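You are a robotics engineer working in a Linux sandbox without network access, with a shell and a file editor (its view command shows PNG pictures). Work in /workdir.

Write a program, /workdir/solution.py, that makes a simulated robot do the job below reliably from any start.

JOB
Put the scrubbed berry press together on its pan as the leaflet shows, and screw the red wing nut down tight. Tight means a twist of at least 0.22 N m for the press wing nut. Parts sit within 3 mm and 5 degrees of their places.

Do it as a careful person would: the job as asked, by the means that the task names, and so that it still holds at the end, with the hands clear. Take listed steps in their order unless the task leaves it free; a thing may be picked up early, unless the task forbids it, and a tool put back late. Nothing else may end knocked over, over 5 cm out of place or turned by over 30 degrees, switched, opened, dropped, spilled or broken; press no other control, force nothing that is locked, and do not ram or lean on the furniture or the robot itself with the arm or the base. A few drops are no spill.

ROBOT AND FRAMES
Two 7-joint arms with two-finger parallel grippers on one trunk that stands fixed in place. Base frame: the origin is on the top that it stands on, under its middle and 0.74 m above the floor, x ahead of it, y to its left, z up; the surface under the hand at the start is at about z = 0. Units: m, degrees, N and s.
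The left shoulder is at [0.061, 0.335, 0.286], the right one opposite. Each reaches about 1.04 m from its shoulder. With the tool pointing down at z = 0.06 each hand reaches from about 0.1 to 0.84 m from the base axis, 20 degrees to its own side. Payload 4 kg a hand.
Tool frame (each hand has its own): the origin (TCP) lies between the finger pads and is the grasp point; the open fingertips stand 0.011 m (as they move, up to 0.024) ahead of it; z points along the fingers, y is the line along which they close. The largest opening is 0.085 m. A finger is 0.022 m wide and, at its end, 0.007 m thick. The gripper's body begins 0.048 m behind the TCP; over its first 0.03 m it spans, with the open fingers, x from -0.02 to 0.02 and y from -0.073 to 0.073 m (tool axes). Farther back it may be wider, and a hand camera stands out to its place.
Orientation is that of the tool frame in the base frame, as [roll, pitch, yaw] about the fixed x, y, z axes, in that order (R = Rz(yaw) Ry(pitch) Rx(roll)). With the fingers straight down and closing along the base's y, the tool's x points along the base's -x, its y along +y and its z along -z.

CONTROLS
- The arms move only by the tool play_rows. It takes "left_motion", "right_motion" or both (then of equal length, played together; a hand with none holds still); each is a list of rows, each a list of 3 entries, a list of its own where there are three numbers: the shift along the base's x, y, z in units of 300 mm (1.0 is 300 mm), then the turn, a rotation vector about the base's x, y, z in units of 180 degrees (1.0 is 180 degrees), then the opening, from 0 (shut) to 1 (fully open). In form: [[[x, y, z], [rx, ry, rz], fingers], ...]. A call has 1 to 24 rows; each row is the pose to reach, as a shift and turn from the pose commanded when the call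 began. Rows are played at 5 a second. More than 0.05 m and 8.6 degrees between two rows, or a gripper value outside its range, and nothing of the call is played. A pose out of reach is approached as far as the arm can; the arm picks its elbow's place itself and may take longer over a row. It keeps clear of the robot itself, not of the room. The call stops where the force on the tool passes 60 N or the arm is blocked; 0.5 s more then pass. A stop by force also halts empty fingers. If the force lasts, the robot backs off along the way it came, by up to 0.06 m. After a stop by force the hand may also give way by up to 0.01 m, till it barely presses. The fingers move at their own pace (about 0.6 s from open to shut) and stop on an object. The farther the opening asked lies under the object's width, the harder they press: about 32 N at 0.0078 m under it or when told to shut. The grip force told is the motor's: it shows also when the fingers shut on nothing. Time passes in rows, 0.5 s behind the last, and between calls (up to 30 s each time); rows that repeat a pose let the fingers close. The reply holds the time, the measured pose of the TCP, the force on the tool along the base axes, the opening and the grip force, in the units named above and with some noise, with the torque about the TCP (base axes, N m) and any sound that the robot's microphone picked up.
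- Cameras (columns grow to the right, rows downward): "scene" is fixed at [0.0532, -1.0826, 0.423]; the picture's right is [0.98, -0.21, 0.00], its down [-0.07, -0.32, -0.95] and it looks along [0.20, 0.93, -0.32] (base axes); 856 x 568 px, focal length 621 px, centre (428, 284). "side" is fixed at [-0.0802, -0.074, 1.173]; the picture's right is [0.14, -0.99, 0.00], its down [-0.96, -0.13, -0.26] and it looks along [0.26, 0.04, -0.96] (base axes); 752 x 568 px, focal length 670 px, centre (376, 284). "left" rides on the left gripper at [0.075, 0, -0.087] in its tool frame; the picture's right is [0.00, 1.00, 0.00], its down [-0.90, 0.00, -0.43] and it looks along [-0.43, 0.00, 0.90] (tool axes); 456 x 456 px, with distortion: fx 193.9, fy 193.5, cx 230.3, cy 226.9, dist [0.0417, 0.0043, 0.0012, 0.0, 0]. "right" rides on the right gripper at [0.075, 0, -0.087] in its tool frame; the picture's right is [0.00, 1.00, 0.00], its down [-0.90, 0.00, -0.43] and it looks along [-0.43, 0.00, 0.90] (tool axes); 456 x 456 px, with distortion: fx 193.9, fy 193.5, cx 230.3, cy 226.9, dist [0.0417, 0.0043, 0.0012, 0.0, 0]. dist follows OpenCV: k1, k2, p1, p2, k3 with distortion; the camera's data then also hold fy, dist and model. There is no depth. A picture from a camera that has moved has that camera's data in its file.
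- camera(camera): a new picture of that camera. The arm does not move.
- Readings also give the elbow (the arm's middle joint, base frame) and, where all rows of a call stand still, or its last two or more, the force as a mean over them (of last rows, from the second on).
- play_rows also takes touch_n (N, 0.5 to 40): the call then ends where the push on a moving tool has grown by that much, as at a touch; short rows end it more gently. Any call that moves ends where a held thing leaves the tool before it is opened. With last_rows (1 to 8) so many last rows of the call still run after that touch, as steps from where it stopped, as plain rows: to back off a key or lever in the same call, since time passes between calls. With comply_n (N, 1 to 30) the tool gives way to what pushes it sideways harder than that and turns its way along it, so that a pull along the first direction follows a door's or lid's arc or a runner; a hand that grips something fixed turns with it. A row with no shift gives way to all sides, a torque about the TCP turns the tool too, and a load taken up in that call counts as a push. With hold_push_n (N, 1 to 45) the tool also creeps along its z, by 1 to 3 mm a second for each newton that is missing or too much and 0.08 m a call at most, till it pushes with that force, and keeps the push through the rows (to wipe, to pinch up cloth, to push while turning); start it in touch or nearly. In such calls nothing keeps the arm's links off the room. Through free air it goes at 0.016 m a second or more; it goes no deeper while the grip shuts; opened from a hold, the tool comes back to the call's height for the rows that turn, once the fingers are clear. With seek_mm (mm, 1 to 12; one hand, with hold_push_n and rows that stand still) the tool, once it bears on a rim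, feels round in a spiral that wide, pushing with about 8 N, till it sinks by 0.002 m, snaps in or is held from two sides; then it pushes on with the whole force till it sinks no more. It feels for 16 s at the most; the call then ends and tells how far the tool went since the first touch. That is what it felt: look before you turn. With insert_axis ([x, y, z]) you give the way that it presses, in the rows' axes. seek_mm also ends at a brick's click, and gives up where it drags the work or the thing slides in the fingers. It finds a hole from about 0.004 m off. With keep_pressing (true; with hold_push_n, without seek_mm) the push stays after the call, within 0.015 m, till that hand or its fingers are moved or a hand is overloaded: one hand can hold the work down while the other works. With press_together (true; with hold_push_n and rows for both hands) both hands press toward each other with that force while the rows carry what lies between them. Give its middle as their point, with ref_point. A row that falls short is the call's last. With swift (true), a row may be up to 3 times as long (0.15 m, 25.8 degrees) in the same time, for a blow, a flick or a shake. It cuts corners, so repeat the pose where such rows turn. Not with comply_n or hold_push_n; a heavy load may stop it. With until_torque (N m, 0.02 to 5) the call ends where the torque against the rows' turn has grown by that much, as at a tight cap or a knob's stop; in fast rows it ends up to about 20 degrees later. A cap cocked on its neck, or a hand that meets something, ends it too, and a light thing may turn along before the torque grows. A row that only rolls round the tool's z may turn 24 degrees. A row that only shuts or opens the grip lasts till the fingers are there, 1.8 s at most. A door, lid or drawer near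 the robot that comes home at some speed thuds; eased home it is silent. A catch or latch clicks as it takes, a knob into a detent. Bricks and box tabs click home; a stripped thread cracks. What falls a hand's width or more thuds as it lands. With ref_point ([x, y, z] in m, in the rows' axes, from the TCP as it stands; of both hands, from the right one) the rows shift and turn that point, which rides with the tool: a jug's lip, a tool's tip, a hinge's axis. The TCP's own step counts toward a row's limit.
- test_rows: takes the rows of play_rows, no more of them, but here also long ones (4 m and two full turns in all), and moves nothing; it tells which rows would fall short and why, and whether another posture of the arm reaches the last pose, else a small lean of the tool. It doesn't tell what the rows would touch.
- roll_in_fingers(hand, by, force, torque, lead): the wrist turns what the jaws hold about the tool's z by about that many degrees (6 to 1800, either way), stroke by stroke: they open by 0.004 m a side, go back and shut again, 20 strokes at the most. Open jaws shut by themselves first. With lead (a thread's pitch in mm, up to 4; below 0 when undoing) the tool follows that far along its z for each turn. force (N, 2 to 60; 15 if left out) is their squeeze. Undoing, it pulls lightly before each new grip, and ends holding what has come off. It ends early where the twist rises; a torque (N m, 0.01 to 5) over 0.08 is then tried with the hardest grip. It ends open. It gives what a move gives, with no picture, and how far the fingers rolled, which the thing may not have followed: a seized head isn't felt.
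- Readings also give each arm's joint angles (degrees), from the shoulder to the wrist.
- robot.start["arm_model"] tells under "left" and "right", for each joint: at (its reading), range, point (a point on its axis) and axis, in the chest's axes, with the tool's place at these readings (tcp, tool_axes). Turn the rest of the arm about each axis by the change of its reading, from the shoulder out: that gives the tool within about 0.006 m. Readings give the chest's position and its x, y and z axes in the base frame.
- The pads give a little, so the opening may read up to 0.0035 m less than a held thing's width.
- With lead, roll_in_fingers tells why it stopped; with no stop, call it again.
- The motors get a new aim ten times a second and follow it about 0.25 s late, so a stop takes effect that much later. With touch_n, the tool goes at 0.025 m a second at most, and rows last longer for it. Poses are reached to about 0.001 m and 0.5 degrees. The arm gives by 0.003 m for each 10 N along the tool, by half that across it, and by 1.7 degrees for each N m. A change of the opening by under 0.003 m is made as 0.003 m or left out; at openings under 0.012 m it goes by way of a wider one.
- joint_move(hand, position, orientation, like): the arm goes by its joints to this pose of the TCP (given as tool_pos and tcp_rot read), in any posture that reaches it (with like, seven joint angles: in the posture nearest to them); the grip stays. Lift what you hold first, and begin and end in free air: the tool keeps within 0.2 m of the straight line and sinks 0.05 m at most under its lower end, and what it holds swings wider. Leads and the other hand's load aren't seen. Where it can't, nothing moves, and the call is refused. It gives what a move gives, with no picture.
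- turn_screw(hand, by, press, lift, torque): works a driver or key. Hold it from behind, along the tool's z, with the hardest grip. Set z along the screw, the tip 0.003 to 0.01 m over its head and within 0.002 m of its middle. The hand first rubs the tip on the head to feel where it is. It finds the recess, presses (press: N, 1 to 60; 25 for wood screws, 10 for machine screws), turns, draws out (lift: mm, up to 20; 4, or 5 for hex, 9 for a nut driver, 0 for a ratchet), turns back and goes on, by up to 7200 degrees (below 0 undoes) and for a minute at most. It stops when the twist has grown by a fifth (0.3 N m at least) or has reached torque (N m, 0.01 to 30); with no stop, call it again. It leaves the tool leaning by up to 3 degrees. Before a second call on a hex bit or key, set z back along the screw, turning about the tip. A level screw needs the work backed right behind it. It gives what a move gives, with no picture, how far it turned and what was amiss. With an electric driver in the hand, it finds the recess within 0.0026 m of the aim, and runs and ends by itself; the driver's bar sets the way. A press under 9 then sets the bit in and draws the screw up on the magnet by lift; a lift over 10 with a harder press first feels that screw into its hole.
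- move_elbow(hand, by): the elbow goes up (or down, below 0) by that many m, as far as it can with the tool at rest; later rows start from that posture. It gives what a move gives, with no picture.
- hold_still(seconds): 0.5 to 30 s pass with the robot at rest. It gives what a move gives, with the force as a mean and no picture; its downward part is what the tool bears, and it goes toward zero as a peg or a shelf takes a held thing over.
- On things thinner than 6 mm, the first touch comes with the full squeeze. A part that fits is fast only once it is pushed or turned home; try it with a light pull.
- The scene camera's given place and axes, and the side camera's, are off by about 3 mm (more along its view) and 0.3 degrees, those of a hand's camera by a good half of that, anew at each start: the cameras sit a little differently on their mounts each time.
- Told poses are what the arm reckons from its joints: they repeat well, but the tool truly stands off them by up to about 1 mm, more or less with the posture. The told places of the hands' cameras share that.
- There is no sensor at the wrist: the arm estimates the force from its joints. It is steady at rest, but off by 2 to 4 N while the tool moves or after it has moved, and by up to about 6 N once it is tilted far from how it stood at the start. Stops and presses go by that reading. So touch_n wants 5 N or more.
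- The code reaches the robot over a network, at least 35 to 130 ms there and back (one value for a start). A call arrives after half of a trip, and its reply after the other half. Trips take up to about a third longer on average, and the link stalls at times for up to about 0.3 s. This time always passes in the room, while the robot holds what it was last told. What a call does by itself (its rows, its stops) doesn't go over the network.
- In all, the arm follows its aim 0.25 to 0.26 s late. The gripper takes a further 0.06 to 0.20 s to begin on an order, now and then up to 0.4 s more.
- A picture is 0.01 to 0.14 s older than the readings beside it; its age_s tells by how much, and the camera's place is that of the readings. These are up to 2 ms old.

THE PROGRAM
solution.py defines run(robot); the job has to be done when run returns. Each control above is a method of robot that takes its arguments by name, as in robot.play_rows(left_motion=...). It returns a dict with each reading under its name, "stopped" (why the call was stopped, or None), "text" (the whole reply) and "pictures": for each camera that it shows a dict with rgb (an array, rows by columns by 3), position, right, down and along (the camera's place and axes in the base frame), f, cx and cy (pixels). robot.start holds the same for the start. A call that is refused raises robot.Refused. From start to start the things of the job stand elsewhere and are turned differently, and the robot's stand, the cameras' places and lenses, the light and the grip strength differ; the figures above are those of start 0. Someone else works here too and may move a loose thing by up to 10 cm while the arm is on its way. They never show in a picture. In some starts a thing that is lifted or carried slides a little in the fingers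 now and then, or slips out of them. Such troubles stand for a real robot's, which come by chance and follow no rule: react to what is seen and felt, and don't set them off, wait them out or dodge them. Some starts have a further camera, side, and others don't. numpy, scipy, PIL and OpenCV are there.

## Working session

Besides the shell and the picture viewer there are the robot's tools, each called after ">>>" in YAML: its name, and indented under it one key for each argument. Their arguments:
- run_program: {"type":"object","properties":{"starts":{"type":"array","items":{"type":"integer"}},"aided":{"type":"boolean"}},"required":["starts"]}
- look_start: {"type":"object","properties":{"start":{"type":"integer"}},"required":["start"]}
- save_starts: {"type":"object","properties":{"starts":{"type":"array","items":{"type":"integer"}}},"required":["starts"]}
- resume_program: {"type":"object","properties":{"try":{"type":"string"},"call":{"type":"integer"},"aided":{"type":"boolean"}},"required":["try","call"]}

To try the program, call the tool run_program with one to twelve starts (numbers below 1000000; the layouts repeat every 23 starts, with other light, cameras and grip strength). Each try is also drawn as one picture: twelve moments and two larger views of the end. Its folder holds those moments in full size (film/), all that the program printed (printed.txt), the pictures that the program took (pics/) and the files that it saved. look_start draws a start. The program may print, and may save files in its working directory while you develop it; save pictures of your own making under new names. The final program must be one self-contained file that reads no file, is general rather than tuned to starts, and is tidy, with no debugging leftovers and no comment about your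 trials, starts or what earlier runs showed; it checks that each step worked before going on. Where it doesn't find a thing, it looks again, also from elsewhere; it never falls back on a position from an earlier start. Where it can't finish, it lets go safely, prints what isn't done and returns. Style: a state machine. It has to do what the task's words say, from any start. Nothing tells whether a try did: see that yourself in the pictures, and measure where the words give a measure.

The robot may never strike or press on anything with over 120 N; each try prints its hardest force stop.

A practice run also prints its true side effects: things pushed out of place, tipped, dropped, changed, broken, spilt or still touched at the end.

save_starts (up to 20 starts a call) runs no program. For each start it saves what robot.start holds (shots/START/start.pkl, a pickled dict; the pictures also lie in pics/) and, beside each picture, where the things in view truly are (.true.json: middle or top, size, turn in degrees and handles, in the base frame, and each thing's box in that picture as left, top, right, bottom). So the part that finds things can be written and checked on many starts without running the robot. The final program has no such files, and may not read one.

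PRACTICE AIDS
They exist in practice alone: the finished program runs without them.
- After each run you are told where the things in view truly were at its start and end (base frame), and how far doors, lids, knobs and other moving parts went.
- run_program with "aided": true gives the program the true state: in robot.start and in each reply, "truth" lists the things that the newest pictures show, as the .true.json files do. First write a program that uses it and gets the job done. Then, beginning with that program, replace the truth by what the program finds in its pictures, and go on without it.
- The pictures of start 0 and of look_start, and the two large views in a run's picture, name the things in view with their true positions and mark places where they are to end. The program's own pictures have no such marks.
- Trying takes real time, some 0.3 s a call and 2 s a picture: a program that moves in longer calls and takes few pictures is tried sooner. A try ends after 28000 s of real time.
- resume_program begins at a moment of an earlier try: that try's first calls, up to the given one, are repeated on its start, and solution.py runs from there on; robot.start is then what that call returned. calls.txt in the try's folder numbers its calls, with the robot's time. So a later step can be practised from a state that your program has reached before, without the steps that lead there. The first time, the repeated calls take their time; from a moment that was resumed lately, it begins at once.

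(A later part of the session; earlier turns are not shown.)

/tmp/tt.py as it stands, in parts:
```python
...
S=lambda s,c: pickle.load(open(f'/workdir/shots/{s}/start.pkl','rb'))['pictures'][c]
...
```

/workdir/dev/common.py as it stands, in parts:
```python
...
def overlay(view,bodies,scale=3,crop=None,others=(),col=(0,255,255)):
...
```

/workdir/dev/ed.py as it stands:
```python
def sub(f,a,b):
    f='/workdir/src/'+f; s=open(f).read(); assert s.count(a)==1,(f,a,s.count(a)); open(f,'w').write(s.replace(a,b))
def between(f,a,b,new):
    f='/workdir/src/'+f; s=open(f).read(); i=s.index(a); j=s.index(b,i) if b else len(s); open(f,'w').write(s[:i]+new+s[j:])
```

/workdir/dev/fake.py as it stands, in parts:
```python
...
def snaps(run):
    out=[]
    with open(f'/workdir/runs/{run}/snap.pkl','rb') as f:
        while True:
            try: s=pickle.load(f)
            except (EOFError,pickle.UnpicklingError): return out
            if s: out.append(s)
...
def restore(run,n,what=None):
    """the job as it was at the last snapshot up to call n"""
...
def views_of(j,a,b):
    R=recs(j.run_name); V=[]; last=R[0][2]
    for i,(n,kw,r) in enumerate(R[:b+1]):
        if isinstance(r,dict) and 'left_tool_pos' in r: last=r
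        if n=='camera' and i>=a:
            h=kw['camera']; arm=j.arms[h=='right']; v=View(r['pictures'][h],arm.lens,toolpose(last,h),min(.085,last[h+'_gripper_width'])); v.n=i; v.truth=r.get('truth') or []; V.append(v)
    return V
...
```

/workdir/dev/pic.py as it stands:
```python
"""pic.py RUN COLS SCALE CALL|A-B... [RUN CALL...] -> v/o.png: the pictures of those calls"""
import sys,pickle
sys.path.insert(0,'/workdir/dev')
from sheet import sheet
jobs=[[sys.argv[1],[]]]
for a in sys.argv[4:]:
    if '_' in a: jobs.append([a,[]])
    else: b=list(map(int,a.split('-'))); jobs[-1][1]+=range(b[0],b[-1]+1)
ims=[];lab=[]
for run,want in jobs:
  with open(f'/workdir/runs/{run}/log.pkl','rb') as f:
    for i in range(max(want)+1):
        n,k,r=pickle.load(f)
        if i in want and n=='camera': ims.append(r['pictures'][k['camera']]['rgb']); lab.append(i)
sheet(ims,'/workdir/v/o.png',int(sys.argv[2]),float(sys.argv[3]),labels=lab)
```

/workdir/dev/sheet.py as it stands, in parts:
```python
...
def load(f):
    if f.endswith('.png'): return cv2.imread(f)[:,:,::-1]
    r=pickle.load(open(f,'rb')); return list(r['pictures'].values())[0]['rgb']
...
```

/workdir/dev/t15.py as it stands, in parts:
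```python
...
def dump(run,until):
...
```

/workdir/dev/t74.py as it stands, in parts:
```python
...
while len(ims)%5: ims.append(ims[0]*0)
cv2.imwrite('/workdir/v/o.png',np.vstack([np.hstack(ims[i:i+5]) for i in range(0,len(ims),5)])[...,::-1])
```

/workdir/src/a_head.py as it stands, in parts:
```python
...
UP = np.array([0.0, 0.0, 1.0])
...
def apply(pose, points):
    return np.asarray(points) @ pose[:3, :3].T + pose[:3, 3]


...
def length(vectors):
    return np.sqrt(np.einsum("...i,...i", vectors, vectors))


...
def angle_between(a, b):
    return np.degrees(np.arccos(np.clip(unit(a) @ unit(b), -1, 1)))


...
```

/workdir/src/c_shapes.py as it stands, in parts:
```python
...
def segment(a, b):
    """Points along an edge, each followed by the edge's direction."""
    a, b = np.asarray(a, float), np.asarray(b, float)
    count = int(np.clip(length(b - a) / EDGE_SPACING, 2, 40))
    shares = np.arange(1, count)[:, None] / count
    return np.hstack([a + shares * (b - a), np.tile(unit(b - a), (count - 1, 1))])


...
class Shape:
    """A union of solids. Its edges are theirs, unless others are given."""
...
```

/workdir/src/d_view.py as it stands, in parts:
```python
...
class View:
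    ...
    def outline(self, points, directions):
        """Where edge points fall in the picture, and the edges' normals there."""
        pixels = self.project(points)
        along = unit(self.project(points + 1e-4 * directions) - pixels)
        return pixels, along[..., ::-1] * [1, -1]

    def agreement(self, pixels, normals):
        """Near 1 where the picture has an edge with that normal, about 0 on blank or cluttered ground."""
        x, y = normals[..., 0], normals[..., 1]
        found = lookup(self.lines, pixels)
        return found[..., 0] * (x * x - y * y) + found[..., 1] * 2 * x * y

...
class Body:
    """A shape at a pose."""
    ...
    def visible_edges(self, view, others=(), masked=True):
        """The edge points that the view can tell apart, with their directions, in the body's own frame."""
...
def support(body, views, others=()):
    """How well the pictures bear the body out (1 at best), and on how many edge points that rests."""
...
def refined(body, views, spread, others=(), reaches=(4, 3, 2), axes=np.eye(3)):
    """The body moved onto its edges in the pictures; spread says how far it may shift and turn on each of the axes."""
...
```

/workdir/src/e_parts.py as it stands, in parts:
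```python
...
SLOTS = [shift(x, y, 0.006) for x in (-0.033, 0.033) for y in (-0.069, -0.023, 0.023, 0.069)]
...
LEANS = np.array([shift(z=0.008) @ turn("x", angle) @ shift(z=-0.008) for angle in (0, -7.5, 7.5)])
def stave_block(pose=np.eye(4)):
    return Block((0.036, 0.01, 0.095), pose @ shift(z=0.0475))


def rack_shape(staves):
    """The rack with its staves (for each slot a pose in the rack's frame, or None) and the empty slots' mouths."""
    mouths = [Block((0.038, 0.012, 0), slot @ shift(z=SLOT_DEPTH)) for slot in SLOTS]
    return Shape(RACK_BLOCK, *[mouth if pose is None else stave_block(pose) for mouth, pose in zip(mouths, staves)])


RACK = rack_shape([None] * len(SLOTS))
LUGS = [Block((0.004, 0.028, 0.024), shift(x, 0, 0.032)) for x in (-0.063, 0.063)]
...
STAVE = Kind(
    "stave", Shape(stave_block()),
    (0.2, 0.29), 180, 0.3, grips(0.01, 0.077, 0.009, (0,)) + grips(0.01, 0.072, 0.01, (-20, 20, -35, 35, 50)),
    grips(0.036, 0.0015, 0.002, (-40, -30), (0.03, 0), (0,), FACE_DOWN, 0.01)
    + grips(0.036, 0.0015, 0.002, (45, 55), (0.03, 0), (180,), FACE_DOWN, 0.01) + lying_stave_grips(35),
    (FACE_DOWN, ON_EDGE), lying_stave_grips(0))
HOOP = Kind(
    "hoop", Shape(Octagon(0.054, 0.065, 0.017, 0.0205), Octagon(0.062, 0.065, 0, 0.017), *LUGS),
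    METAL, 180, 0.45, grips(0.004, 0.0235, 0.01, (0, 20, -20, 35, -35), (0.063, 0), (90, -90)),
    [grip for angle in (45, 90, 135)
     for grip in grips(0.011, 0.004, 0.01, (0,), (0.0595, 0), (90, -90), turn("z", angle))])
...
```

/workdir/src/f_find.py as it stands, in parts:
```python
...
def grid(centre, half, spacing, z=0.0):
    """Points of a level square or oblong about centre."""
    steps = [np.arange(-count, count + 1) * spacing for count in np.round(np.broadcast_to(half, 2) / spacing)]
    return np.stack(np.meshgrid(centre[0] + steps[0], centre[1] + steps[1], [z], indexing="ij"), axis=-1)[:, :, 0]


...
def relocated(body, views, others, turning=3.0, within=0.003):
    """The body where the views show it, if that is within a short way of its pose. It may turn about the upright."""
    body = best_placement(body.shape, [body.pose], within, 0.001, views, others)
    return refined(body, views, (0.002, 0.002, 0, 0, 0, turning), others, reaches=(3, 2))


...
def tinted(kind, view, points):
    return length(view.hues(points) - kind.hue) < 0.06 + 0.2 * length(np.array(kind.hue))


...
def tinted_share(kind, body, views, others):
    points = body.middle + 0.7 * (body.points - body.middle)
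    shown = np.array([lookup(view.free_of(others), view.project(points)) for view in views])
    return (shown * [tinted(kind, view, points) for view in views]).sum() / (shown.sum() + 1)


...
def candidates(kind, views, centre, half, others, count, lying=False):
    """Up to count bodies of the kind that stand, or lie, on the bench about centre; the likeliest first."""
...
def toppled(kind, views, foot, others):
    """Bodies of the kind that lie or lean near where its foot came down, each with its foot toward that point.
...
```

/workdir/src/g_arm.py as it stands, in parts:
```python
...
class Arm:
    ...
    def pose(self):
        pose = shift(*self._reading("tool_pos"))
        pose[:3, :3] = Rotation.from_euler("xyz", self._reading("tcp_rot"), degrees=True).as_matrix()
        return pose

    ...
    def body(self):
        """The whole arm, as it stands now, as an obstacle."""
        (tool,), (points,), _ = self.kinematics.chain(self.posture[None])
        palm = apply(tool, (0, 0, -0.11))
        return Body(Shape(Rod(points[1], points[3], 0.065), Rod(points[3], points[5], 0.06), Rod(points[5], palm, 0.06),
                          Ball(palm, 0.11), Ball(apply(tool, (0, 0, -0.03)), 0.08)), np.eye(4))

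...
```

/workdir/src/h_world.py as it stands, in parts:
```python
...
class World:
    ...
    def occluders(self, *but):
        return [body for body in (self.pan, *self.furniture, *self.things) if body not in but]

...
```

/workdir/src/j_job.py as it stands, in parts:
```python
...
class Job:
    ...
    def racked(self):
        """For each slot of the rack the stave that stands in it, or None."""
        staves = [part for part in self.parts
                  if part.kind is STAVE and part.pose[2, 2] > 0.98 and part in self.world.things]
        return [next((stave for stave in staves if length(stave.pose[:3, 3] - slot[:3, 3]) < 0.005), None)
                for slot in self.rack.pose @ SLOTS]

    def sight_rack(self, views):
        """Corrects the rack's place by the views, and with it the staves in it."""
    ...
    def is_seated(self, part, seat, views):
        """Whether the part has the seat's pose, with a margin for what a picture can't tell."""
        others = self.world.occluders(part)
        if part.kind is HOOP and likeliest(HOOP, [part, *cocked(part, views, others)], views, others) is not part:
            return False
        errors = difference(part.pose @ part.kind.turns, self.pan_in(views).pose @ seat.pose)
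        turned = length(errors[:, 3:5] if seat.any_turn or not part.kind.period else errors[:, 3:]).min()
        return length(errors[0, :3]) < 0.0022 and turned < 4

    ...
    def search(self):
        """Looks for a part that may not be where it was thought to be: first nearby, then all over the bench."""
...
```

```bash
cd /workdir; awk '/@50[0-9] |@51[0-3] |#50[0-9] |#51[0-3] /' runs/028_start53/printed.txt | cut -c1-200; python3 - <<'E'
import glob,re
import numpy as np
out=[]
for f in sorted(glob.glob('runs/0[12]*/printed.txt')):
    if int(f[5:8])<18: continue
    on=False
    for l in open(f):
        if 'CHOOSE' in l: seat=l.split()[3]; on=False
        if ' release stave' in l: on=True
        elif on and ' sight stave' in l:
            on=False
            m=re.search(r'(True|False) \[(.*?), (.*?)\]',l); e=re.search(r'err (\[.*?\]) tilt (\d+)',l)
            if seat!='ASIDE': out.append((f[5:16],l.split()[0],m[1],float(m[2]),float(m[3]),e and eval(e[1]),e and int(e[2])))
good=[o for o in out if o[5] and max(map(abs,o[5]))<3 and o[6]<5]
print(len(out),len(good),np.percentile([o[3] for o in good],[0,1,2,5,10,25,50]).round(2))
print(sorted((o[3],o[0],o[1]) for o in good)[:12])
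for o in out:
    if o not in good: print(o)
E
```

```text
   #500 947.0s(1927) play_ r 4  [0.3167, -0.019, 0.1883] [179.9, 8.3, 0.3] F [-1.3, 1.6, -0.9] T [-0.05, -0.08, -0.04] w 0.0099 34.5 q [46, 24, 0, 100, -7, 62, -42]   
   #501 948.4s(1929) play_ r 4  [0.316, -0.0198, 0.1883] [-179.8, 8.4, -0.1] F [-0.7, -0.4, -0.2] T [0.42, 0.03, 0.08] w 0.0099 33.4 q [46, 24, 0, 100, -7, 62, -42]   
   #502 camera {'camera': 'right'} 
@502 inhand 0.0 err [-5.2, 0.6, -3.0] tilt 10
@502 swung [0.9, 0.0, -0.4, -0.0, 0.5, -0.0] sup 0.74 tilt 0.6 err [-4.7, -0.6, -2.7] tilt 10
   #503 950.2s(1933) play_ r 4  [0.3155, -0.019, 0.1783] [179.7, 9.5, -0.1] F [-4.2, 0.5, -2.5] T [0.09, -0.23, -0.14] w 0.0099 33.5 q [45, 26, 0, 100, -7, 62, -42]   
   #504 951.6s(1935) play_ r 4  [0.3158, -0.0189, 0.1785] [-179.7, 8.9, 0.1] F [-3.0, 1.6, -0.4] T [0.2, 0.05, -0.09] w 0.0099 33.9 q [45, 25, 0, 100, -7, 61, -41]   
   #505 953.1s(1936) play_ r 4  [0.3167, -0.019, 0.1783] [-179.6, 9.0, 0.1] F [-3.1, 1.7, -1.1] T [0.2, 0.19, -0.02] w 0.0099 34.0 q [45, 25, 0, 100, -7, 61, -41]   
   #506 955.5s(1940) play_ r 10 {'touch_n': 7.0} [0.3165, -0.0181, 0.1703] [-179.5, 9.3, 0.4] F [-3.5, 1.7, 0.4] T [0.2, -0.03, -0.09] w 0.0099 33.4 q [45, 26, -1, 101, -8, 60, -41] stopped in row 9 (
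   #507 957.2s(1942) play_ r 5 {'touch_n': 7.0} [0.3164, -0.0177, 0.1702] [-179.7, 9.0, 0.4] F [-3.3, 2.6, -1.8] T [0.12, 0.13, -0.04] w 0.0099 33.5 q [45, 26, 0, 101, -7, 60, -41] stopped in row 5 (r
   #508 camera {'camera': 'right'} 
@508 inhand 24.5 err [-4.9, 0.5, -27.3] tilt 9
@508 swung [1.4, 0.0, -0.1, 0.0, 0.6, 0.0] sup 0.77 tilt 0.7 err [-4.0, -0.4, -27.4] tilt 9
@508 release stave off [0.3, 1.4, -10.9]
   #509 959.0s(1945) play_ r 3  [0.317, -0.0201, 0.1698] [179.7, 8.7, -0.1] F [-1.9, 0.4, 0.6] T [-0.14, -0.15, -0.06] w 0.0181 0.0 q [45, 26, 0, 101, -7, 60, -42]   
   #510 960.6s(1946) play_ r 5  [0.3171, -0.0198, 0.2103] [179.8, 8.7, 0.0] F [-0.9, -1.3, -3.2] T [0.07, 0.13, -0.15] w 0.0181 0.1 q [45, 23, 0, 97, -6, 66, -43]   
   #511 961.6s(1947) play_ r 2  [0.3174, -0.02, 0.2402] [179.8, 8.7, 0.0] F [-0.8, -0.5, -2.1] T [-0.02, 0.07, 0.0] w 0.04 0.0 q [45, 21, 0, 94, -6, 71, -43]   
   #512 camera {'camera': 'right'} 
@512 sight stave True [0.75, 69.0] [-0.9, 1.1]
   #513 962.9s(1949) play_ r 2  [0.3164, -0.0197, 0.3097] [-180.0, 9.7, -0.1] F [-2.0, 0.0, -1.9] T [-0.02, -0.21, -0.13] w 0.04 0.1 q [45, 18, 0, 85, -7, 84, -44]   
@513 CHOOSE stave ASIDE right grip 25 course 0.006 tilt 90 to tilt 90 cost 1.1 [400.2, 4.5] cpu 259
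409 397 [0.52 0.66 0.67 0.71 0.75 0.8  0.84]
[(0.52, '028_start54', '@779'), (0.55, '019_start36', '@418'), (0.56, '019_start36', '@285'), (0.61, '028_start51', '@606'), (0.66, '018_start4/', '@227'), (0.66, '026_start43', '@228'), (0.67, '018_start4/', '@253'), (0.67, '019_start25', '@268'), (0.67, '023_start19', '@302'), (0.67, '026_start43', '@252'), (0.68, '018_start9/', '@394'), (0.68, '019_start19', '@286')]
('023_start8/', '@501', 'True', 0.43, 61.0, [4.9, -1.5, -0.3], 0)
('028_start42', '@296', 'True', 0.44, 91.0, [5.1, 0.5, -0.7], 0)
('028_start46', '@279', 'True', 0.62, 96.0, [7.1, -0.0, -3.4], 11)
('028_start46', '@306', 'True', 0.56, 66.0, None, None)
('028_start46', '@633', 'False', 0.15, 41.0, [3.4, 7.3, -11.4], 20)
('028_start46', '@765', 'True', 0.68, 94.0, [0.2, 0.9, -0.5], 180)
('028_start46', '@970', 'True', 0.55, 90.0, [-0.2, 1.6, -0.5], 180)
('028_start46', '@999', 'False', 0.26, 75.0, [-0.3, -2.9, -12.4], 165)
('028_start53', '@512', 'True', 0.75, 69.0, None, None)
('028_start53', '@710', 'True', 0.45, 72.0, None, None)
('028_start53', '@907', 'True', 0.59, 94.0, None, None)
('028_start55', '@695', 'True', 0.65, 60.0, [-13.8, -2.1, -13.2], 4)
```

```bash
cd /workdir/dev; cat > t75.py <<'E'
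from fake import *
ims=[]
for a in sys.argv[1:]:
    run,n=a.split('@'); n=int(n); j=restore(run,n,'carry'); t=j.task; v=views_of(j,n,n)[0]
    b=Body(STAVE.shape,j.pans[t.arm].pose@t.seat.pose); O=j.world.occluders(t.part)
    f=relocated(b,[v],O); im=overlay(v,[f],3,150,O); cv2.putText(im,f'{a} {support(f,[v],O)[0]:.2f}',(4,16),0,.55,(255,255,0),2); ims.append(im)
while len(ims)%4: ims.append(ims[0]*0)
cv2.imwrite('/workdir/v/o.png',np.vstack([np.hstack(ims[i:i+4]) for i in range(0,len(ims),4)])[...,::-1])
E
python3 t75.py 028_start53@512 028_start53@710 028_start53@907 028_start46@306 028_start46@279 028_start55@695 028_start42@296 028_start54@779
```

```text
(no output)
```

View /workdir/v/o.png

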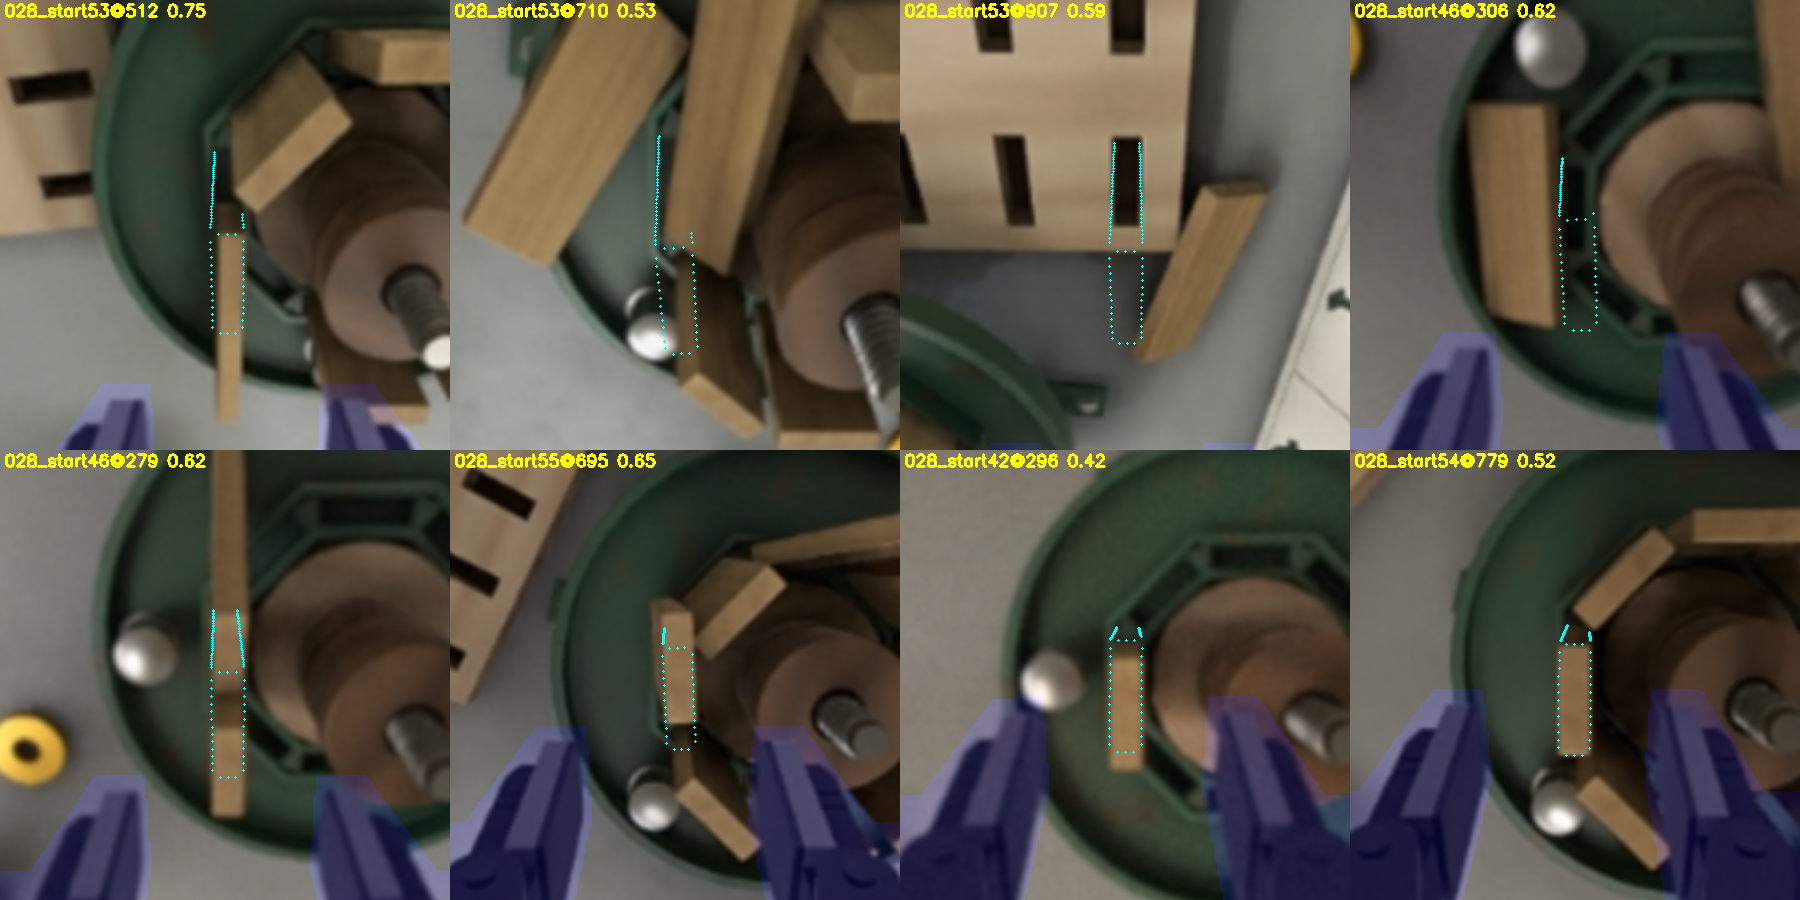

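```bash
cd /workdir/dev; cat > t76.py <<'E'
"""check views of released parts -> /tmp/chk*.pkl features"""
from fake import *
import re
def weakest(body,view,others):
    e=body.visible_edges(view,others); px,nr=view.outline(apply(body.pose,e[:,:3]),e[:,3:]@body.pose[:3,:3].T); a=view.agreement(px,nr)
    D=np.array([[np.cos(t),np.sin(t)] for t in np.radians(np.arange(0,180,15))]); w=(nr@D.T)**4
    return ((a@w)/(w.sum(0)+1)).min()
out=[]
for d in sorted(glob.glob('/workdir/runs/0[12]*'))[int(sys.argv[1])::2]:
    run=d.split('/')[-1]
    if int(run[:3])<18 or not os.path.exists(d+'/snap.pkl') or not os.path.exists(d+'/log.pkl'): continue
    on=False
    for l in open(d+'/printed.txt'):
        if 'CHOOSE' in l: seat=l.split()[-18:] and ('ASIDE' in l); on=False
        if ' release ' in l: on=True
        elif on and ' sight ' in l:
            on=False; n=int(l.split()[0][1:])
            if 'stave' not in l: continue
            try:
                j=restore(run,n,'carry'); t=j.task; v=views_of(j,n,n)[0]
            except Exception as e: continue
            b=Body(STAVE.shape,j.pans[t.arm].pose@t.seat.pose); O=j.world.occluders(t.part)
            T=[x for x in v.truth if x['name']=='oak stave']; tr=min(T,key=lambda x:length(np.array(x['centre'])-b.middle)) if T else None
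            f=relocated(b,[v],O); top=apply(f.pose,grid((0,0),(.015,.002),.002,.095).reshape(-1,3))
            out.append((run,n,seat,round(support(f,[v],O)[0],2),round(weakest(f,v,O),2),round(tinted(STAVE,v,top).mean(),2),round(1e3*length(f.middle-b.middle),1),tr and round(1e3*length(np.array(tr['centre'])-b.middle),1),tr and tr['tilt']))
pickle.dump(out,open(f'/tmp/chk{sys.argv[1]}.pkl','wb'))
E
(OMP_NUM_THREADS=1 python3 t76.py 0 & OMP_NUM_THREADS=1 python3 t76.py 1; wait); python3 - <<'E'
import pickle,numpy as np
o=pickle.load(open('/tmp/chk0.pkl','rb'))+pickle.load(open('/tmp/chk1.pkl','rb'))
g=[x for x in o if x[7] is not None and x[7]<3 and not x[2]]
print(len(o),len(g)); a=np.array([x[3:7] for x in g]); print(np.percentile(a,[0,1,2,5,10,50,99,100],axis=0).round(2).T)
print(sorted((x[4],x[0],x[1]) for x in g)[:10])
for x in o:
    if x[7] is None or x[7]>=3 and not (x[2] and x[8] in (89,90,91)): print([float(v) if isinstance(v,np.floating) else v for v in x])
E
```

```text
293 235
[[0.41 0.47 0.64 0.7  0.75 0.84 0.92 0.93]
 [0.04 0.36 0.44 0.49 0.57 0.77 0.83 0.83]
 [0.94 0.97 0.99 1.   1.   1.   1.   1.  ]
 [0.1  0.1  0.17 0.2  0.2  0.6  2.37 5.8 ]]
[(np.float64(0.04), '023_start8', 501), (np.float64(0.07), '028_start42', 296), (np.float64(0.34), '028_start46', 970), (np.float64(0.39), '026_start43', 228), (np.float64(0.44), '023_start19', 302), (np.float64(0.44), '028_start51', 546), (np.float64(0.44), '028_start54', 779), (np.float64(0.46), '023_start6', 438), (np.float64(0.46), '026_start43', 252), (np.float64(0.46), '028_start56', 472)]
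['028_start53', 512, False, 0.75, -0.11, 1.0, 1.0, 43.9, 0]
['028_start53', 710, False, 0.53, 0.05, 0.59, 2.1, 39.9, 90]
['028_start53', 907, False, 0.59, 0.2, 0.0, 4.2, 73.5, 90]
['028_start53', 957, True, 0.24, -0.26, 0.82, 3.9, 65.1, 106]
['028_start55', 625, True, 0.55, 0.41, 1.0, 1.6, 25.5, 31]
['028_start55', 695, False, 0.65, -0.21, 0.96, 5.3, 23.1, 4]
['028_start46', 279, False, 0.62, -0.22, 1.0, 0.9, 8.4, 11]
['028_start46', 306, False, 0.62, -0.39, 0.0, 4.6, 41.9, 90]
['028_start46', 633, False, 0.41, 0.06, 0.04, 4.9, 14.1, 20]
['028_start46', 999, False, 0.26, -0.18, 0.41, 4.3, 12.8, 165]
```

```bash
cd /workdir/dev; sed -i 's/round(weakest(f,v,O),2)/round(support(Body(ENDS,f.pose),[v],O)[0],2)/; s/^out=\[\]/out=[]; ENDS=Shape(stave_block(),edges=[segment((x,-.005,.095),(x,.005,.095)) for x in (-.018,.018)])/' t76.py
(OMP_NUM_THREADS=1 python3 t76.py 0 & OMP_NUM_THREADS=1 python3 t76.py 1; wait); python3 - <<'E'
import pickle,numpy as np
o=pickle.load(open('/tmp/chk0.pkl','rb'))+pickle.load(open('/tmp/chk1.pkl','rb'))
g=[x for x in o if x[7] is not None and x[7]<3 and not x[2]]
print(len(o),len(g)); a=np.array([x[3:7] for x in g]); print(np.percentile(a,[0,1,2,5,10,50,99,100],axis=0).round(2).T)
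print(sorted((float(x[4]),x[0],x[1]) for x in g)[:10])
for x in o:
    if x[7] is None or x[7]>=3 and not (x[2] and x[8] in (89,90,91)): print([float(v) if isinstance(v,np.floating) else v for v in x])
E
```

```text
293 235
[[0.41 0.47 0.64 0.7  0.75 0.84 0.92 0.93]
 [0.04 0.25 0.29 0.34 0.38 0.51 0.54 0.54]
 [0.94 0.97 0.99 1.   1.   1.   1.   1.  ]
 [0.1  0.1  0.17 0.2  0.2  0.6  2.37 5.8 ]]
[(0.04, '028_start42', 296), (0.05, '023_start8', 501), (0.23, '026_start43', 228), (0.28, '028_start51', 546), (0.29, '023_start6', 438), (0.29, '028_start56', 472), (0.31, '026_start40', 316), (0.31, '026_start44', 423), (0.31, '028_start46', 468), (0.32, '028_start57', 241)]
['028_start53', 512, False, 0.75, -0.07, 1.0, 1.0, 43.9, 0]
['028_start53', 710, False, 0.53, 0.03, 0.59, 2.1, 39.9, 90]
['028_start53', 907, False, 0.59, 0.13, 0.0, 4.2, 73.5, 90]
['028_start53', 957, True, 0.24, 0.05, 0.82, 3.9, 65.1, 106]
['028_start55', 625, True, 0.55, 0.26, 1.0, 1.6, 25.5, 31]
['028_start55', 695, False, 0.65, -0.13, 0.96, 5.3, 23.1, 4]
['028_start46', 279, False, 0.62, -0.14, 1.0, 0.9, 8.4, 11]
['028_start46', 306, False, 0.62, -0.25, 0.0, 4.6, 41.9, 90]
['028_start46', 633, False, 0.41, 0.04, 0.04, 4.9, 14.1, 20]
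['028_start46', 999, False, 0.26, -0.11, 0.41, 4.3, 12.8, 165]
```

```bash
cd /workdir/dev; cat > t77.py <<'E'
"""seated staves in search views"""
from fake import *
ENDS=Shape(stave_block(),edges=[segment((x,-.005,.095),(x,.005,.095)) for x in (-.018,.018)])
out=[]
for d in sorted(glob.glob('/workdir/runs/028*'))[int(sys.argv[1])::2]:
    run=d.split('/')[-1]; S=snaps(run)
    for a,b in zip(S,S[1:]):
        if a['what']!='search' or not a['task']: continue
        j=restore(run,a['n'],'search'); 
        if length((j.task.foot-j.world.pan.pose[:3,3])[:2])>.1: continue
        V=views_of(j,a['n']+1,b['n'])[:4]
        if len(V)<3: continue
        T=[x for v in V for x in v.truth if x['name']=='oak stave']
        for p in j.parts:
            if p.kind is STAVE and p.seat:
                O=j.world.occluders(p); tr=min(T,key=lambda x:length(np.array(x['centre'])-p.middle)); f=relocated(p,V,O)
                out.append((run,a['n'],round(float(support(f,V,O)[0]),2),round(float(support(Body(ENDS,f.pose),V,O)[0]),2),round(float(1e3*length(np.array(tr['centre'])-p.middle)),1),tr['tilt'],any(q.kind is HOOP and q.seat for q in j.parts) or j.task.part.kind is HOOP))
pickle.dump(out,open(f'/tmp/chk{sys.argv[1]}.pkl','wb'))
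E
(OMP_NUM_THREADS=1 python3 t77.py 0 & OMP_NUM_THREADS=1 python3 t77.py 1; wait); python3 - <<'E'
import pickle,numpy as np
o=pickle.load(open('/tmp/chk0.pkl','rb'))+pickle.load(open('/tmp/chk1.pkl','rb'))
for h in (False,True):
    g=[x for x in o if x[4]<2.5 and x[6]==h]
    print(h,len(o),len(g)); a=np.array([x[2:5] for x in g]); print(np.percentile(a,[0,2,5,10,50,100],axis=0).round(2).T)
print([x[:6] for x in o if x[4]>=2.5][:30])
E
```

```text
False 89 43
[[0.6  0.6  0.6  0.64 0.77 0.86]
 [0.4  0.46 0.51 0.54 0.66 0.79]
 [0.4  0.48 0.5  0.5  0.7  1.8 ]]
True 89 14
[[ 0.51  0.52  0.54  0.57  0.64  0.8 ]
 [-0.39 -0.38 -0.36 -0.3   0.    0.5 ]
 [ 0.4   0.43  0.46  0.5   0.9   2.4 ]]
[('028_start46', 308, 0.12, -0.25, 67.6, 90), ('028_start46', 635, 0.36, -0.33, 41.3, 0), ('028_start46', 1001, 0.06, -0.1, 41.3, 0), ('028_start46', 1001, 0.39, 0.17, 4.1, 5), ('028_start46', 1016, 0.34, -0.17, 41.3, 0), ('028_start50', 753, 0.53, 0.28, 4.7, 5), ('028_start50', 753, 0.59, -0.48, 4.3, 5), ('028_start50', 753, 0.6, 0.0, 4.2, 5), ('028_start53', 712, 0.06, -0.15, 18.7, 90), ('028_start53', 712, 0.5, 0.41, 4.3, 5), ('028_start53', 712, 0.64, 0.56, 3.2, 5), ('028_start55', 697, 0.38, -0.26, 7.0, 10), ('028_start55', 697, 0.47, -0.37, 19.5, 28), ('028_start55', 697, 0.37, -0.12, 4.1, 5), ('028_start55', 713, 0.36, -0.03, 7.0, 10), ('028_start55', 713, 0.27, -0.23, 19.5, 28), ('028_start55', 713, 0.4, -0.17, 4.1, 5), ('028_start55', 729, 0.59, 0.03, 7.0, 10), ('028_start55', 729, 0.44, -0.31, 19.5, 28), ('028_start55', 729, 0.35, -0.05, 4.1, 5), ('028_start55', 746, 0.22, -0.01, 7.0, 10), ('028_start55', 746, 0.27, -0.16, 19.5, 28), ('028_start55', 746, 0.48, -0.08, 4.1, 5), ('028_start55', 764, 0.37, -0.03, 7.0, 10), ('028_start55', 764, 0.27, -0.2, 19.5, 28), ('028_start55',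 859, 0.64, -0.17, 3.2, 4), ('028_start55', 859, 0.72, -0.49, 3.6, 5), ('028_start55', 859, 0.32, -0.04, 18.4, 27), ('028_start55', 910, 0.47, -0.37, 4.2, 6), ('028_start55', 910, 0.37, -0.13, 3.7, 5)]
```

```bash
cd /workdir/dev; python3 - <<'E'
from ed import *
sub('e_parts.py','''RACK = rack_shape(''','''# Seen edge-on, a stave shares its long edges with much else. The two ends of its top are its own.
STAVE_ENDS = Shape(stave_block(), edges=[segment((x, -0.005, 0.095), (x, 0.005, 0.095)) for x in (-0.018, 0.018)])
RACK = rack_shape(''')
sub('j_job.py','''            return False
        errors = difference''','''            return False
        if part.kind is STAVE and support(Body(STAVE_ENDS, part.pose), views, others)[0] < 0.18:
            return False
        errors = difference''')
E
cd ..; grep -E "#2(4[4-9]|5[0-9]|6[0-9]|7[0-9]) cam|@2[4-7][0-9] " runs/028_start46/printed.txt | cut -c1-130 | head -40; python3 dev/pic.py 028_start46 3 1.3 249 251 255 260 270 279
```

```text
@241 sight stave True [0.58, 96.0] [0.0, -0.1] err [-0.2, 0.2, -0.5] tilt 0
@244 DROP 0.1 [1.3, 1.0, 0.0, 0.0, 1.1, -1.2] racked 8
   #249 camera {'camera': 'right'} 
   #251 camera {'camera': 'right'} 
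   #253 camera {'camera': 'right'} 
   #255 camera {'camera': 'right'} 
@255 found stave []
@255 likeliest [(0.57, 336, 89), (0.5, 445, 90), (0.46, 363, 91), (0.45, 434, 82), (0.44, 586, 26)]
@255 search stave [313.4, 159.8, 19.7] tilt 89
@255 CHOOSE stave 6 right grip 0 course 0.0 tilt 0 to tilt 0 cost 0.6 [324.9, 56.4] cpu 138
   #258 camera {'camera': 'right'} 
@258 sight stave True [0.46, 94.0] [0.0, 0.1] err [7.6, 0.0, -2.5] tilt 11
   #260 camera {'camera': 'right'} 
@260 sight stave True [0.54, 96.0] [-0.0, -0.1] err [7.5, 0.1, -2.5] tilt 11
   #262 camera {'camera': 'right'} 
@262 sight stave True [0.51, 96.0] [0.0, -0.0] err [7.4, 0.0, -2.5] tilt 11
   #268 camera {'camera': 'right'} 
@268 inhand 5.5 err [6.7, 0.3, -7.4] tilt 11
   #270 camera {'camera': 'right'} 
@270 inhand 0.0 err [7.1, -0.2, -7.7] tilt 11
@275 release stave off [-0.0, -0.3, -4.5]
   #279 camera {'camera': 'right'} 
@279 sight stave True [0.62, 96.0] [-0.3, -0.7] err [7.1, -0.0, -3.4] tilt 11
```

View /workdir/v/o.png

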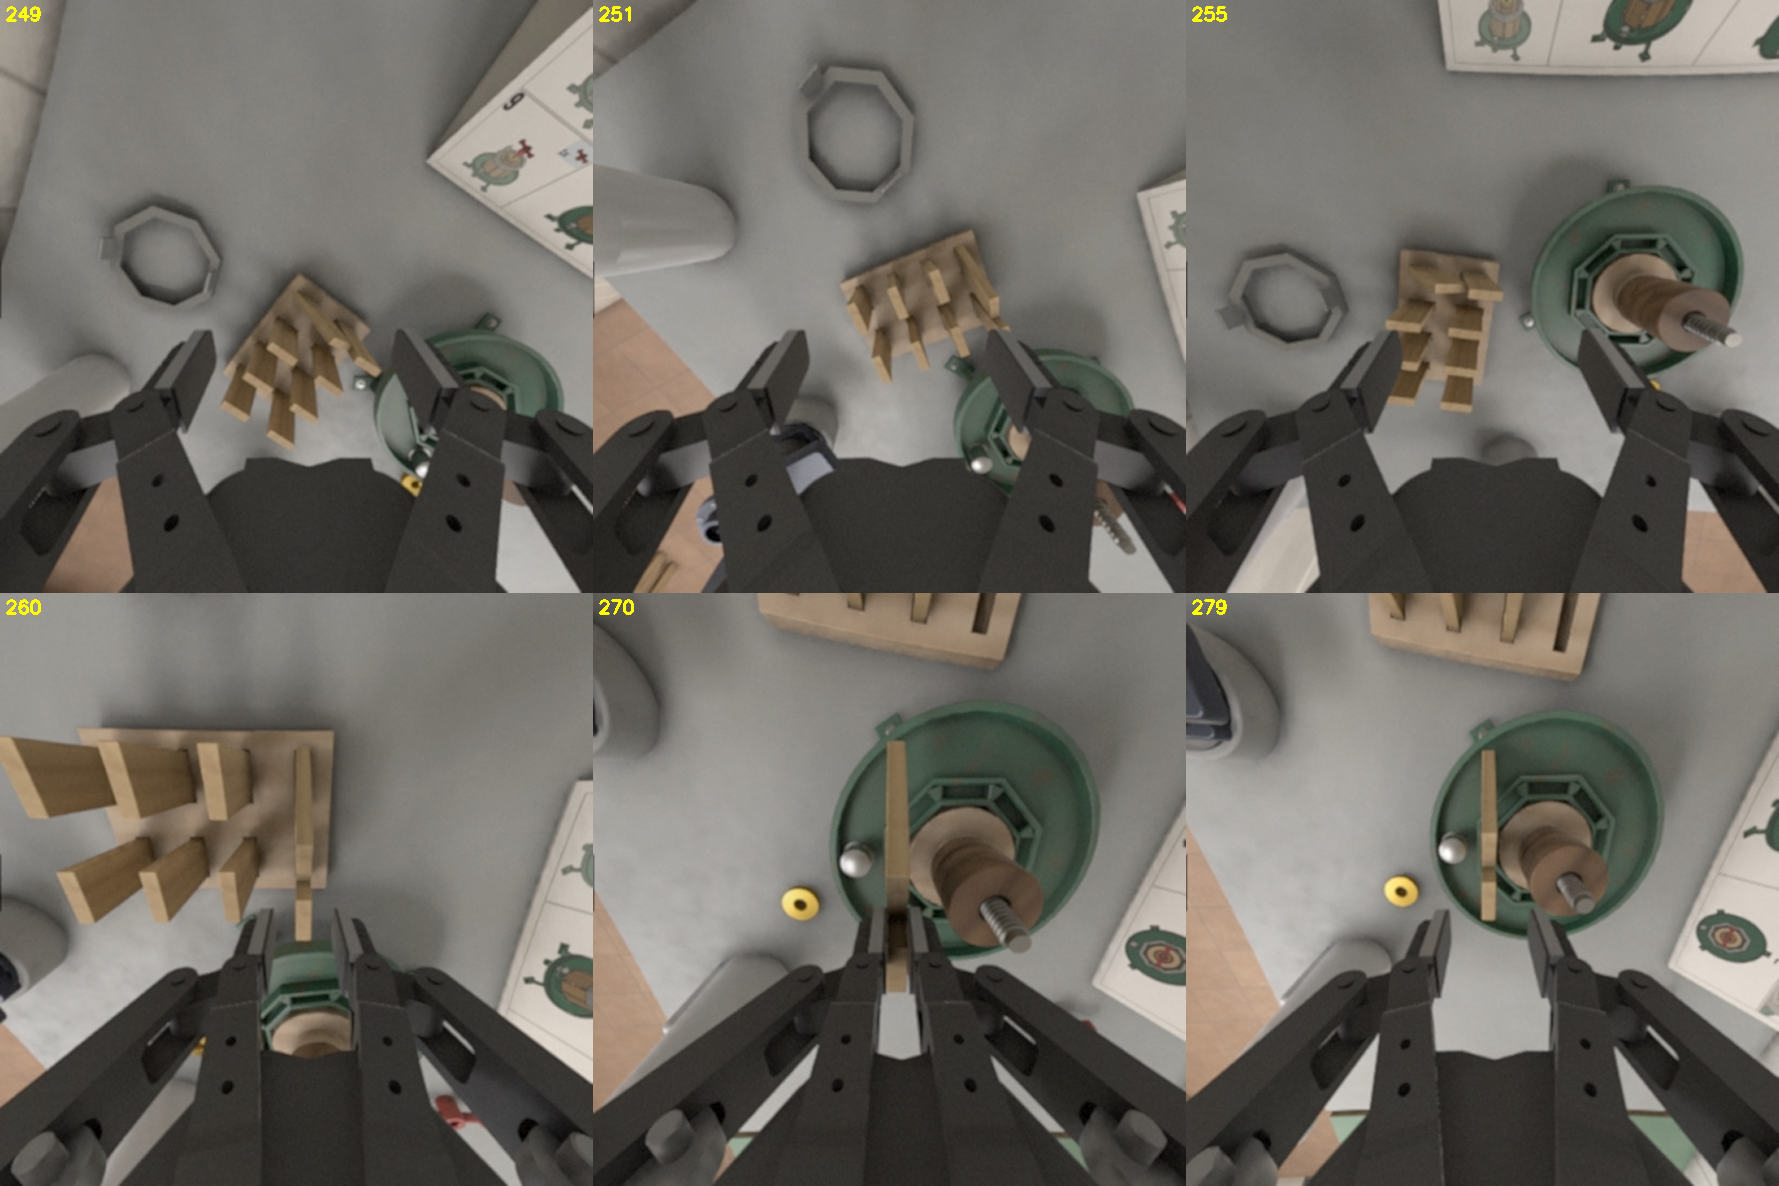

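```bash
cd /workdir/dev; cat > t78.py <<'E'
"""cache candidates of all first stave searches -> cand/*.pkl"""
from fake import *
os.makedirs('cand',exist_ok=True)
for d in sorted(glob.glob('/workdir/runs/0[12]*'))[int(sys.argv[1])::2]:
    run=d.split('/')[-1]
    if int(run[:3])<17 or not os.path.exists(d+'/snap.pkl') or not os.path.exists(d+'/log.pkl'): continue
    S=snaps(run); lim={'028_start46':260,'028_start53':420,'028_start55':460}.get(run,1e9)
    for i,(a,b) in enumerate(zip(S,S[1:])):
        if a['what']!='search' or not a['task'] or S[i-1]['what']=='search' or a['parts'][a['task']['part']][0]!='stave' or a['n']>lim: continue
        f=f'cand/{run}@{a["n"]}.pkl'
        if os.path.exists(f): continue
        try:
            j=restore(run,a['n'],'search'); V=views_of(j,a['n']+1,b['n'])[:4]
        except Exception as e: continue
        if len(V)<2: continue
        t=j.task; p=t.part; w=j.world
        if p in w.things: w.things.remove(p)
        O=w.occluders(); found=candidates(STAVE,V,t.foot,.16,O,1)+[relocated(Body(p.shape,p.pose),V,O,3,.006)]
        j.sight_rack(V); found+=toppled(STAVE,V,t.foot,O)
        slots=[refined(Body(p.shape,slot@lean),V,(.0005,.0005,0,.5,.5,.5),O,(2,)) for s,slot in zip(j.racked(),j.rack.pose@SLOTS) for lean in LEANS if not s]
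        T={tuple(x['centre']):x for v in V for x in v.truth if x['name']=='oak stave'}.values()
        K=[q.middle for q in j.parts if q.kind is STAVE and q is not p]
        tr=max(T,key=lambda x:length(np.array(x['centre'])-K).min()) if T else None
        pickle.dump(dict(run=run,n=a['n'],end=b['n'],found=[x.pose for x in found],slots=[x.pose for x in slots],truth=tr,rack=j.rack.pose,parts=[q.pose for q in j.parts]),open(f,'wb'))
E
(OMP_NUM_THREADS=1 timeout 570 python3 t78.py 0 & OMP_NUM_THREADS=1 timeout 570 python3 t78.py 1; wait); ls cand | wc -l; ls cand | tail -3
```

```text
22
028_start51@216.pkl
028_start51@289.pkl
028_start51@423.pkl
```

```bash
cd /workdir/dev; (OMP_NUM_THREADS=1 timeout 570 python3 t78.py 0 & OMP_NUM_THREADS=1 timeout 570 python3 t78.py 1; wait); ls cand | tr '\n' ' '; ls ../runs/017*/ | head -12
```

```text
023_start0@427.pkl 023_start8@431.pkl 023_start8@503.pkl 026_start37@362.pkl 026_start42@231.pkl 026_start42@250.pkl 026_start46@291.pkl 028_start37@219.pkl 028_start37@328.pkl 028_start42@298.pkl 028_start42@434.pkl 028_start42@511.pkl 028_start46@246.pkl 028_start49@328.pkl 028_start49@350.pkl 028_start49@371.pkl 028_start50@211.pkl 028_start50@350.pkl 028_start50@471.pkl 028_start51@216.pkl 028_start51@289.pkl 028_start51@423.pkl 028_start51@472.pkl 028_start51@608.pkl 028_start52@275.pkl 028_start52@351.pkl 028_start53@306.pkl 028_start53@327.pkl 028_start54@396.pkl 028_start54@523.pkl 028_start55@368.pkl 028_start55@416.pkl 028_start56@225.pkl 028_start56@325.pkl 028_start57@254.pkl 028_start57@303.pkl 028_start57@508.pkl ../runs/017_start10/:
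calls.txt
film.png
printed.txt
snap.pkl
solution.py

../runs/017_start11/:
calls.txt
film.png
printed.txt
snap.pkl
```

```bash
cd /workdir/dev; cat > t79.py <<'E'
"""rescore cached stave candidates"""
from fake import *
def feats(body,V,O,masks):
    A=[];M=[];D=[]
    for v in V:
        e=body.visible_edges(v,O); px,nr=v.outline(apply(body.pose,e[:,:3]),e[:,3:]@body.pose[:3,:3].T)
        A.append(v.agreement(px,nr)); D.append(np.abs(e[:,3:]).argmax(1))
        tree,kn=masks[v]; m=np.zeros(len(px),bool)
        for i,nb in enumerate(tree.query_ball_point(px,2.5)):
            m[i]=len(nb) and np.abs(kn[nb]@nr[i]).max()>.95
        M.append(m)
    return np.concatenate(A),np.concatenate(M),np.concatenate(D),tinted_share(STAVE,body,V,O)
out=[]
for f in sorted(glob.glob('cand/*.pkl'))[int(sys.argv[1])::2]:
    c=pickle.load(open(f,'rb')); j=restore(c['run'],c['n'],'search'); V=views_of(j,c['n']+1,c['end'])[:4]; p=j.task.part
    j.rack.pose=c['rack']
    for q,T in zip(j.parts,c['parts']): q.pose=T
    O=j.world.occluders(p); masks={}
    for v in V:
        P=[v.outline(apply(b.pose,e[:,:3]),e[:,3:]@b.pose[:3,:3].T) for b in O for e in [b.visible_edges(v,[o for o in O if o is not b])]]
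        masks[v]=cKDTree(np.vstack([x[0] for x in P])),np.vstack([x[1] for x in P])
    rows=[]
    for fav,poses in enumerate((c['found'],c['slots'])):
        for T in poses:
            b=Body(STAVE.shape,T); tr=c['truth']
            rows.append((fav,1e3*length(b.middle-tr['centre']) if tr else -1,angle_between(T[:3,2],UP),*feats(b,V,O,masks)))
    out.append((f[5:-4],c['truth'] and c['truth']['tilt'],rows))
pickle.dump(out,open(f'/tmp/sc{sys.argv[1]}.pkl','wb'))
E
(OMP_NUM_THREADS=1 python3 t79.py 0 & OMP_NUM_THREADS=1 python3 t79.py 1; wait); cat > t80.py <<'E'
import pickle,numpy as np
o=sorted(pickle.load(open('/tmp/sc0.pkl','rb'))+pickle.load(open('/tmp/sc1.pkl','rb')),key=lambda x:x[0])
def now(a,m,d,t): return a.sum()/(len(a)+5)*len(a)/(len(a)+20)
def unex(a,m,d,t): return a[~m].sum()/((~m).sum()+60)
def weak(a,m,d,t): return min(a[d==k].sum()/((d==k).sum()+5) for k in range(3))
for name,tilt,rows in o:
    line=f'{name:18} {tilt!s:4}'
    for F in (now,unex,weak):
        s=[(F(*r[3:])+.1*r[0],r[1]) for r in rows]
        g=max([x for x in s if x[1]<5],default=(0,0)); b=max([x for x in s if x[1]>9],default=(0,0))
        line+=f' | {g[0]:.2f} vs {b[0]:.2f}({b[1]:3.0f}){"!" if b[0]>g[0] else " "}'
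    print(line)
E
python3 t80.py
```

```text
023_start0@427     0    | 0.56 vs 0.51( 78)  | 0.53 vs 0.35( 78)  | 0.50 vs 0.16( 49) 
023_start8@431     0    | 0.55 vs 0.44(105)  | 0.52 vs 0.35( 78)  | 0.47 vs 0.30( 81) 
023_start8@503     0    | 0.71 vs 0.35(  9)  | 0.65 vs 0.30( 12)  | 0.59 vs 0.09(262) 
026_start37@362    0    | 0.62 vs 0.50(109)  | 0.58 vs 0.32( 81)  | 0.55 vs 0.38( 81) 
026_start42@231    0    | 0.58 vs 0.34( 33)  | 0.55 vs 0.33( 38)  | 0.50 vs 0.17( 17) 
026_start42@250    0    | 0.67 vs 0.44( 19)  | 0.65 vs 0.42( 19)  | 0.58 vs 0.18( 16) 
026_start46@291    19   | 0.53 vs 0.39( 11)  | 0.48 vs 0.37( 11)  | 0.48 vs 0.17( 10) 
028_start37@219    108  | 0.83 vs 0.21( 51)  | 0.78 vs 0.17( 51)  | 0.02 vs -0.02( 51) 
028_start37@328    104  | 0.74 vs 0.57( 11)  | 0.69 vs 0.53( 11)  | 0.32 vs 0.19(191) 
028_start42@298    0    | 0.67 vs 0.53( 13)  | 0.62 vs 0.46( 13)  | 0.66 vs 0.17( 13) 
028_start42@434    90   | 0.71 vs 0.43( 84)  | 0.66 vs 0.33( 84)  | 0.03 vs 0.31( 78)!
028_start42@511    90   | 0.86 vs 0.41(148)  | 0.79 vs 0.31(148)  | 0.33 vs 0.16(148) 
028_start46@246    33   | 0.00 vs 0.54( 70)! | 0.00 vs 0.40( 19)! | 0.00 vs 0.27( 30)!
028_start49@328    90   | 0.85 vs 0.22(129)  | 0.78 vs 0.18(129)  | 0.06 vs 0.12(118)!
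028_start49@350    90   | 0.83 vs 0.31(157)  | 0.77 vs 0.24( 54)  | 0.26 vs 0.15(159) 
028_start49@371    115  | 0.76 vs 0.58(  9)  | 0.71 vs 0.55(  9)  | 0.52 vs 0.20( 47) 
028_start50@211    101  | 0.84 vs 0.24( 69)  | 0.79 vs 0.21( 37)  | 0.08 vs 0.08( 69)!
028_start50@350    104  | 0.76 vs 0.30(158)  | 0.72 vs 0.26(148)  | 0.11 vs 0.15(158)!
028_start50@471    90   | 0.81 vs 0.13( 56)  | 0.75 vs 0.12( 56)  | 0.07 vs 0.10(627)!
028_start51@216    105  | 0.87 vs 0.22( 76)  | 0.81 vs 0.18( 76)  | 0.15 vs -0.21( 33) 
028_start51@289    11   | 0.28 vs 0.37( 45)! | 0.25 vs 0.30( 10)! | -0.31 vs 0.11( 82)!
028_start51@423    0    | 0.59 vs 0.54( 87)  | 0.55 vs 0.39( 87)  | 0.56 vs 0.17( 78) 
028_start51@472    43   | 0.66 vs 0.42( 12)  | 0.63 vs 0.39( 12)  | 0.32 vs 0.25(125) 
028_start51@608    0    | 0.72 vs 0.37(139)  | 0.68 vs 0.31(113)  | 0.67 vs 0.23(172) 
028_start52@275    102  | 0.82 vs 0.27(122)  | 0.77 vs 0.21(118)  | -0.04 vs 0.06( 77)!
028_start52@351    108  | 0.71 vs 0.37(141)  | 0.66 vs 0.29(141)  | 0.17 vs 0.26(139)!
028_start53@306    90   | 0.82 vs 0.36(177)  | 0.75 vs 0.28(174)  | -0.22 vs 0.26(174)!
028_start53@327    14   | 0.63 vs 0.34( 12)  | 0.59 vs 0.30( 12)  | 0.53 vs 0.24( 57) 
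028_start54@396    38   | 0.00 vs 0.46( 12)! | 0.00 vs 0.44( 19)! | 0.00 vs 0.07( 14)!
028_start54@523    99   | 0.84 vs 0.21( 73)  | 0.78 vs 0.16( 73)  | 0.15 vs 0.12( 86) 
028_start55@368    90   | 0.73 vs 0.30( 83)  | 0.67 vs 0.23( 83)  | 0.31 vs 0.19( 35) 
028_start55@416    7    | 0.79 vs 0.50( 46)  | 0.73 vs 0.40(101)  | 0.68 vs 0.22(103) 
028_start56@225    37   | 0.00 vs 0.57( 25)! | 0.00 vs 0.52( 25)! | 0.00 vs 0.11( 35)!
028_start56@325    90   | 0.82 vs 0.34(178)  | 0.75 vs 0.27(178)  | 0.35 vs 0.08(184) 
028_start57@254    12   | 0.56 vs 0.51( 91)  | 0.54 vs 0.46( 91)  | 0.52 vs 0.17( 93) 
028_start57@303    112  | 0.73 vs 0.26(113)  | 0.68 vs 0.21( 56)  | 0.18 vs 0.19(113)!
028_start57@508    90   | 0.84 vs 0.33(215)  | 0.78 vs 0.25(215)  | 0.24 vs 0.23(215) 
```

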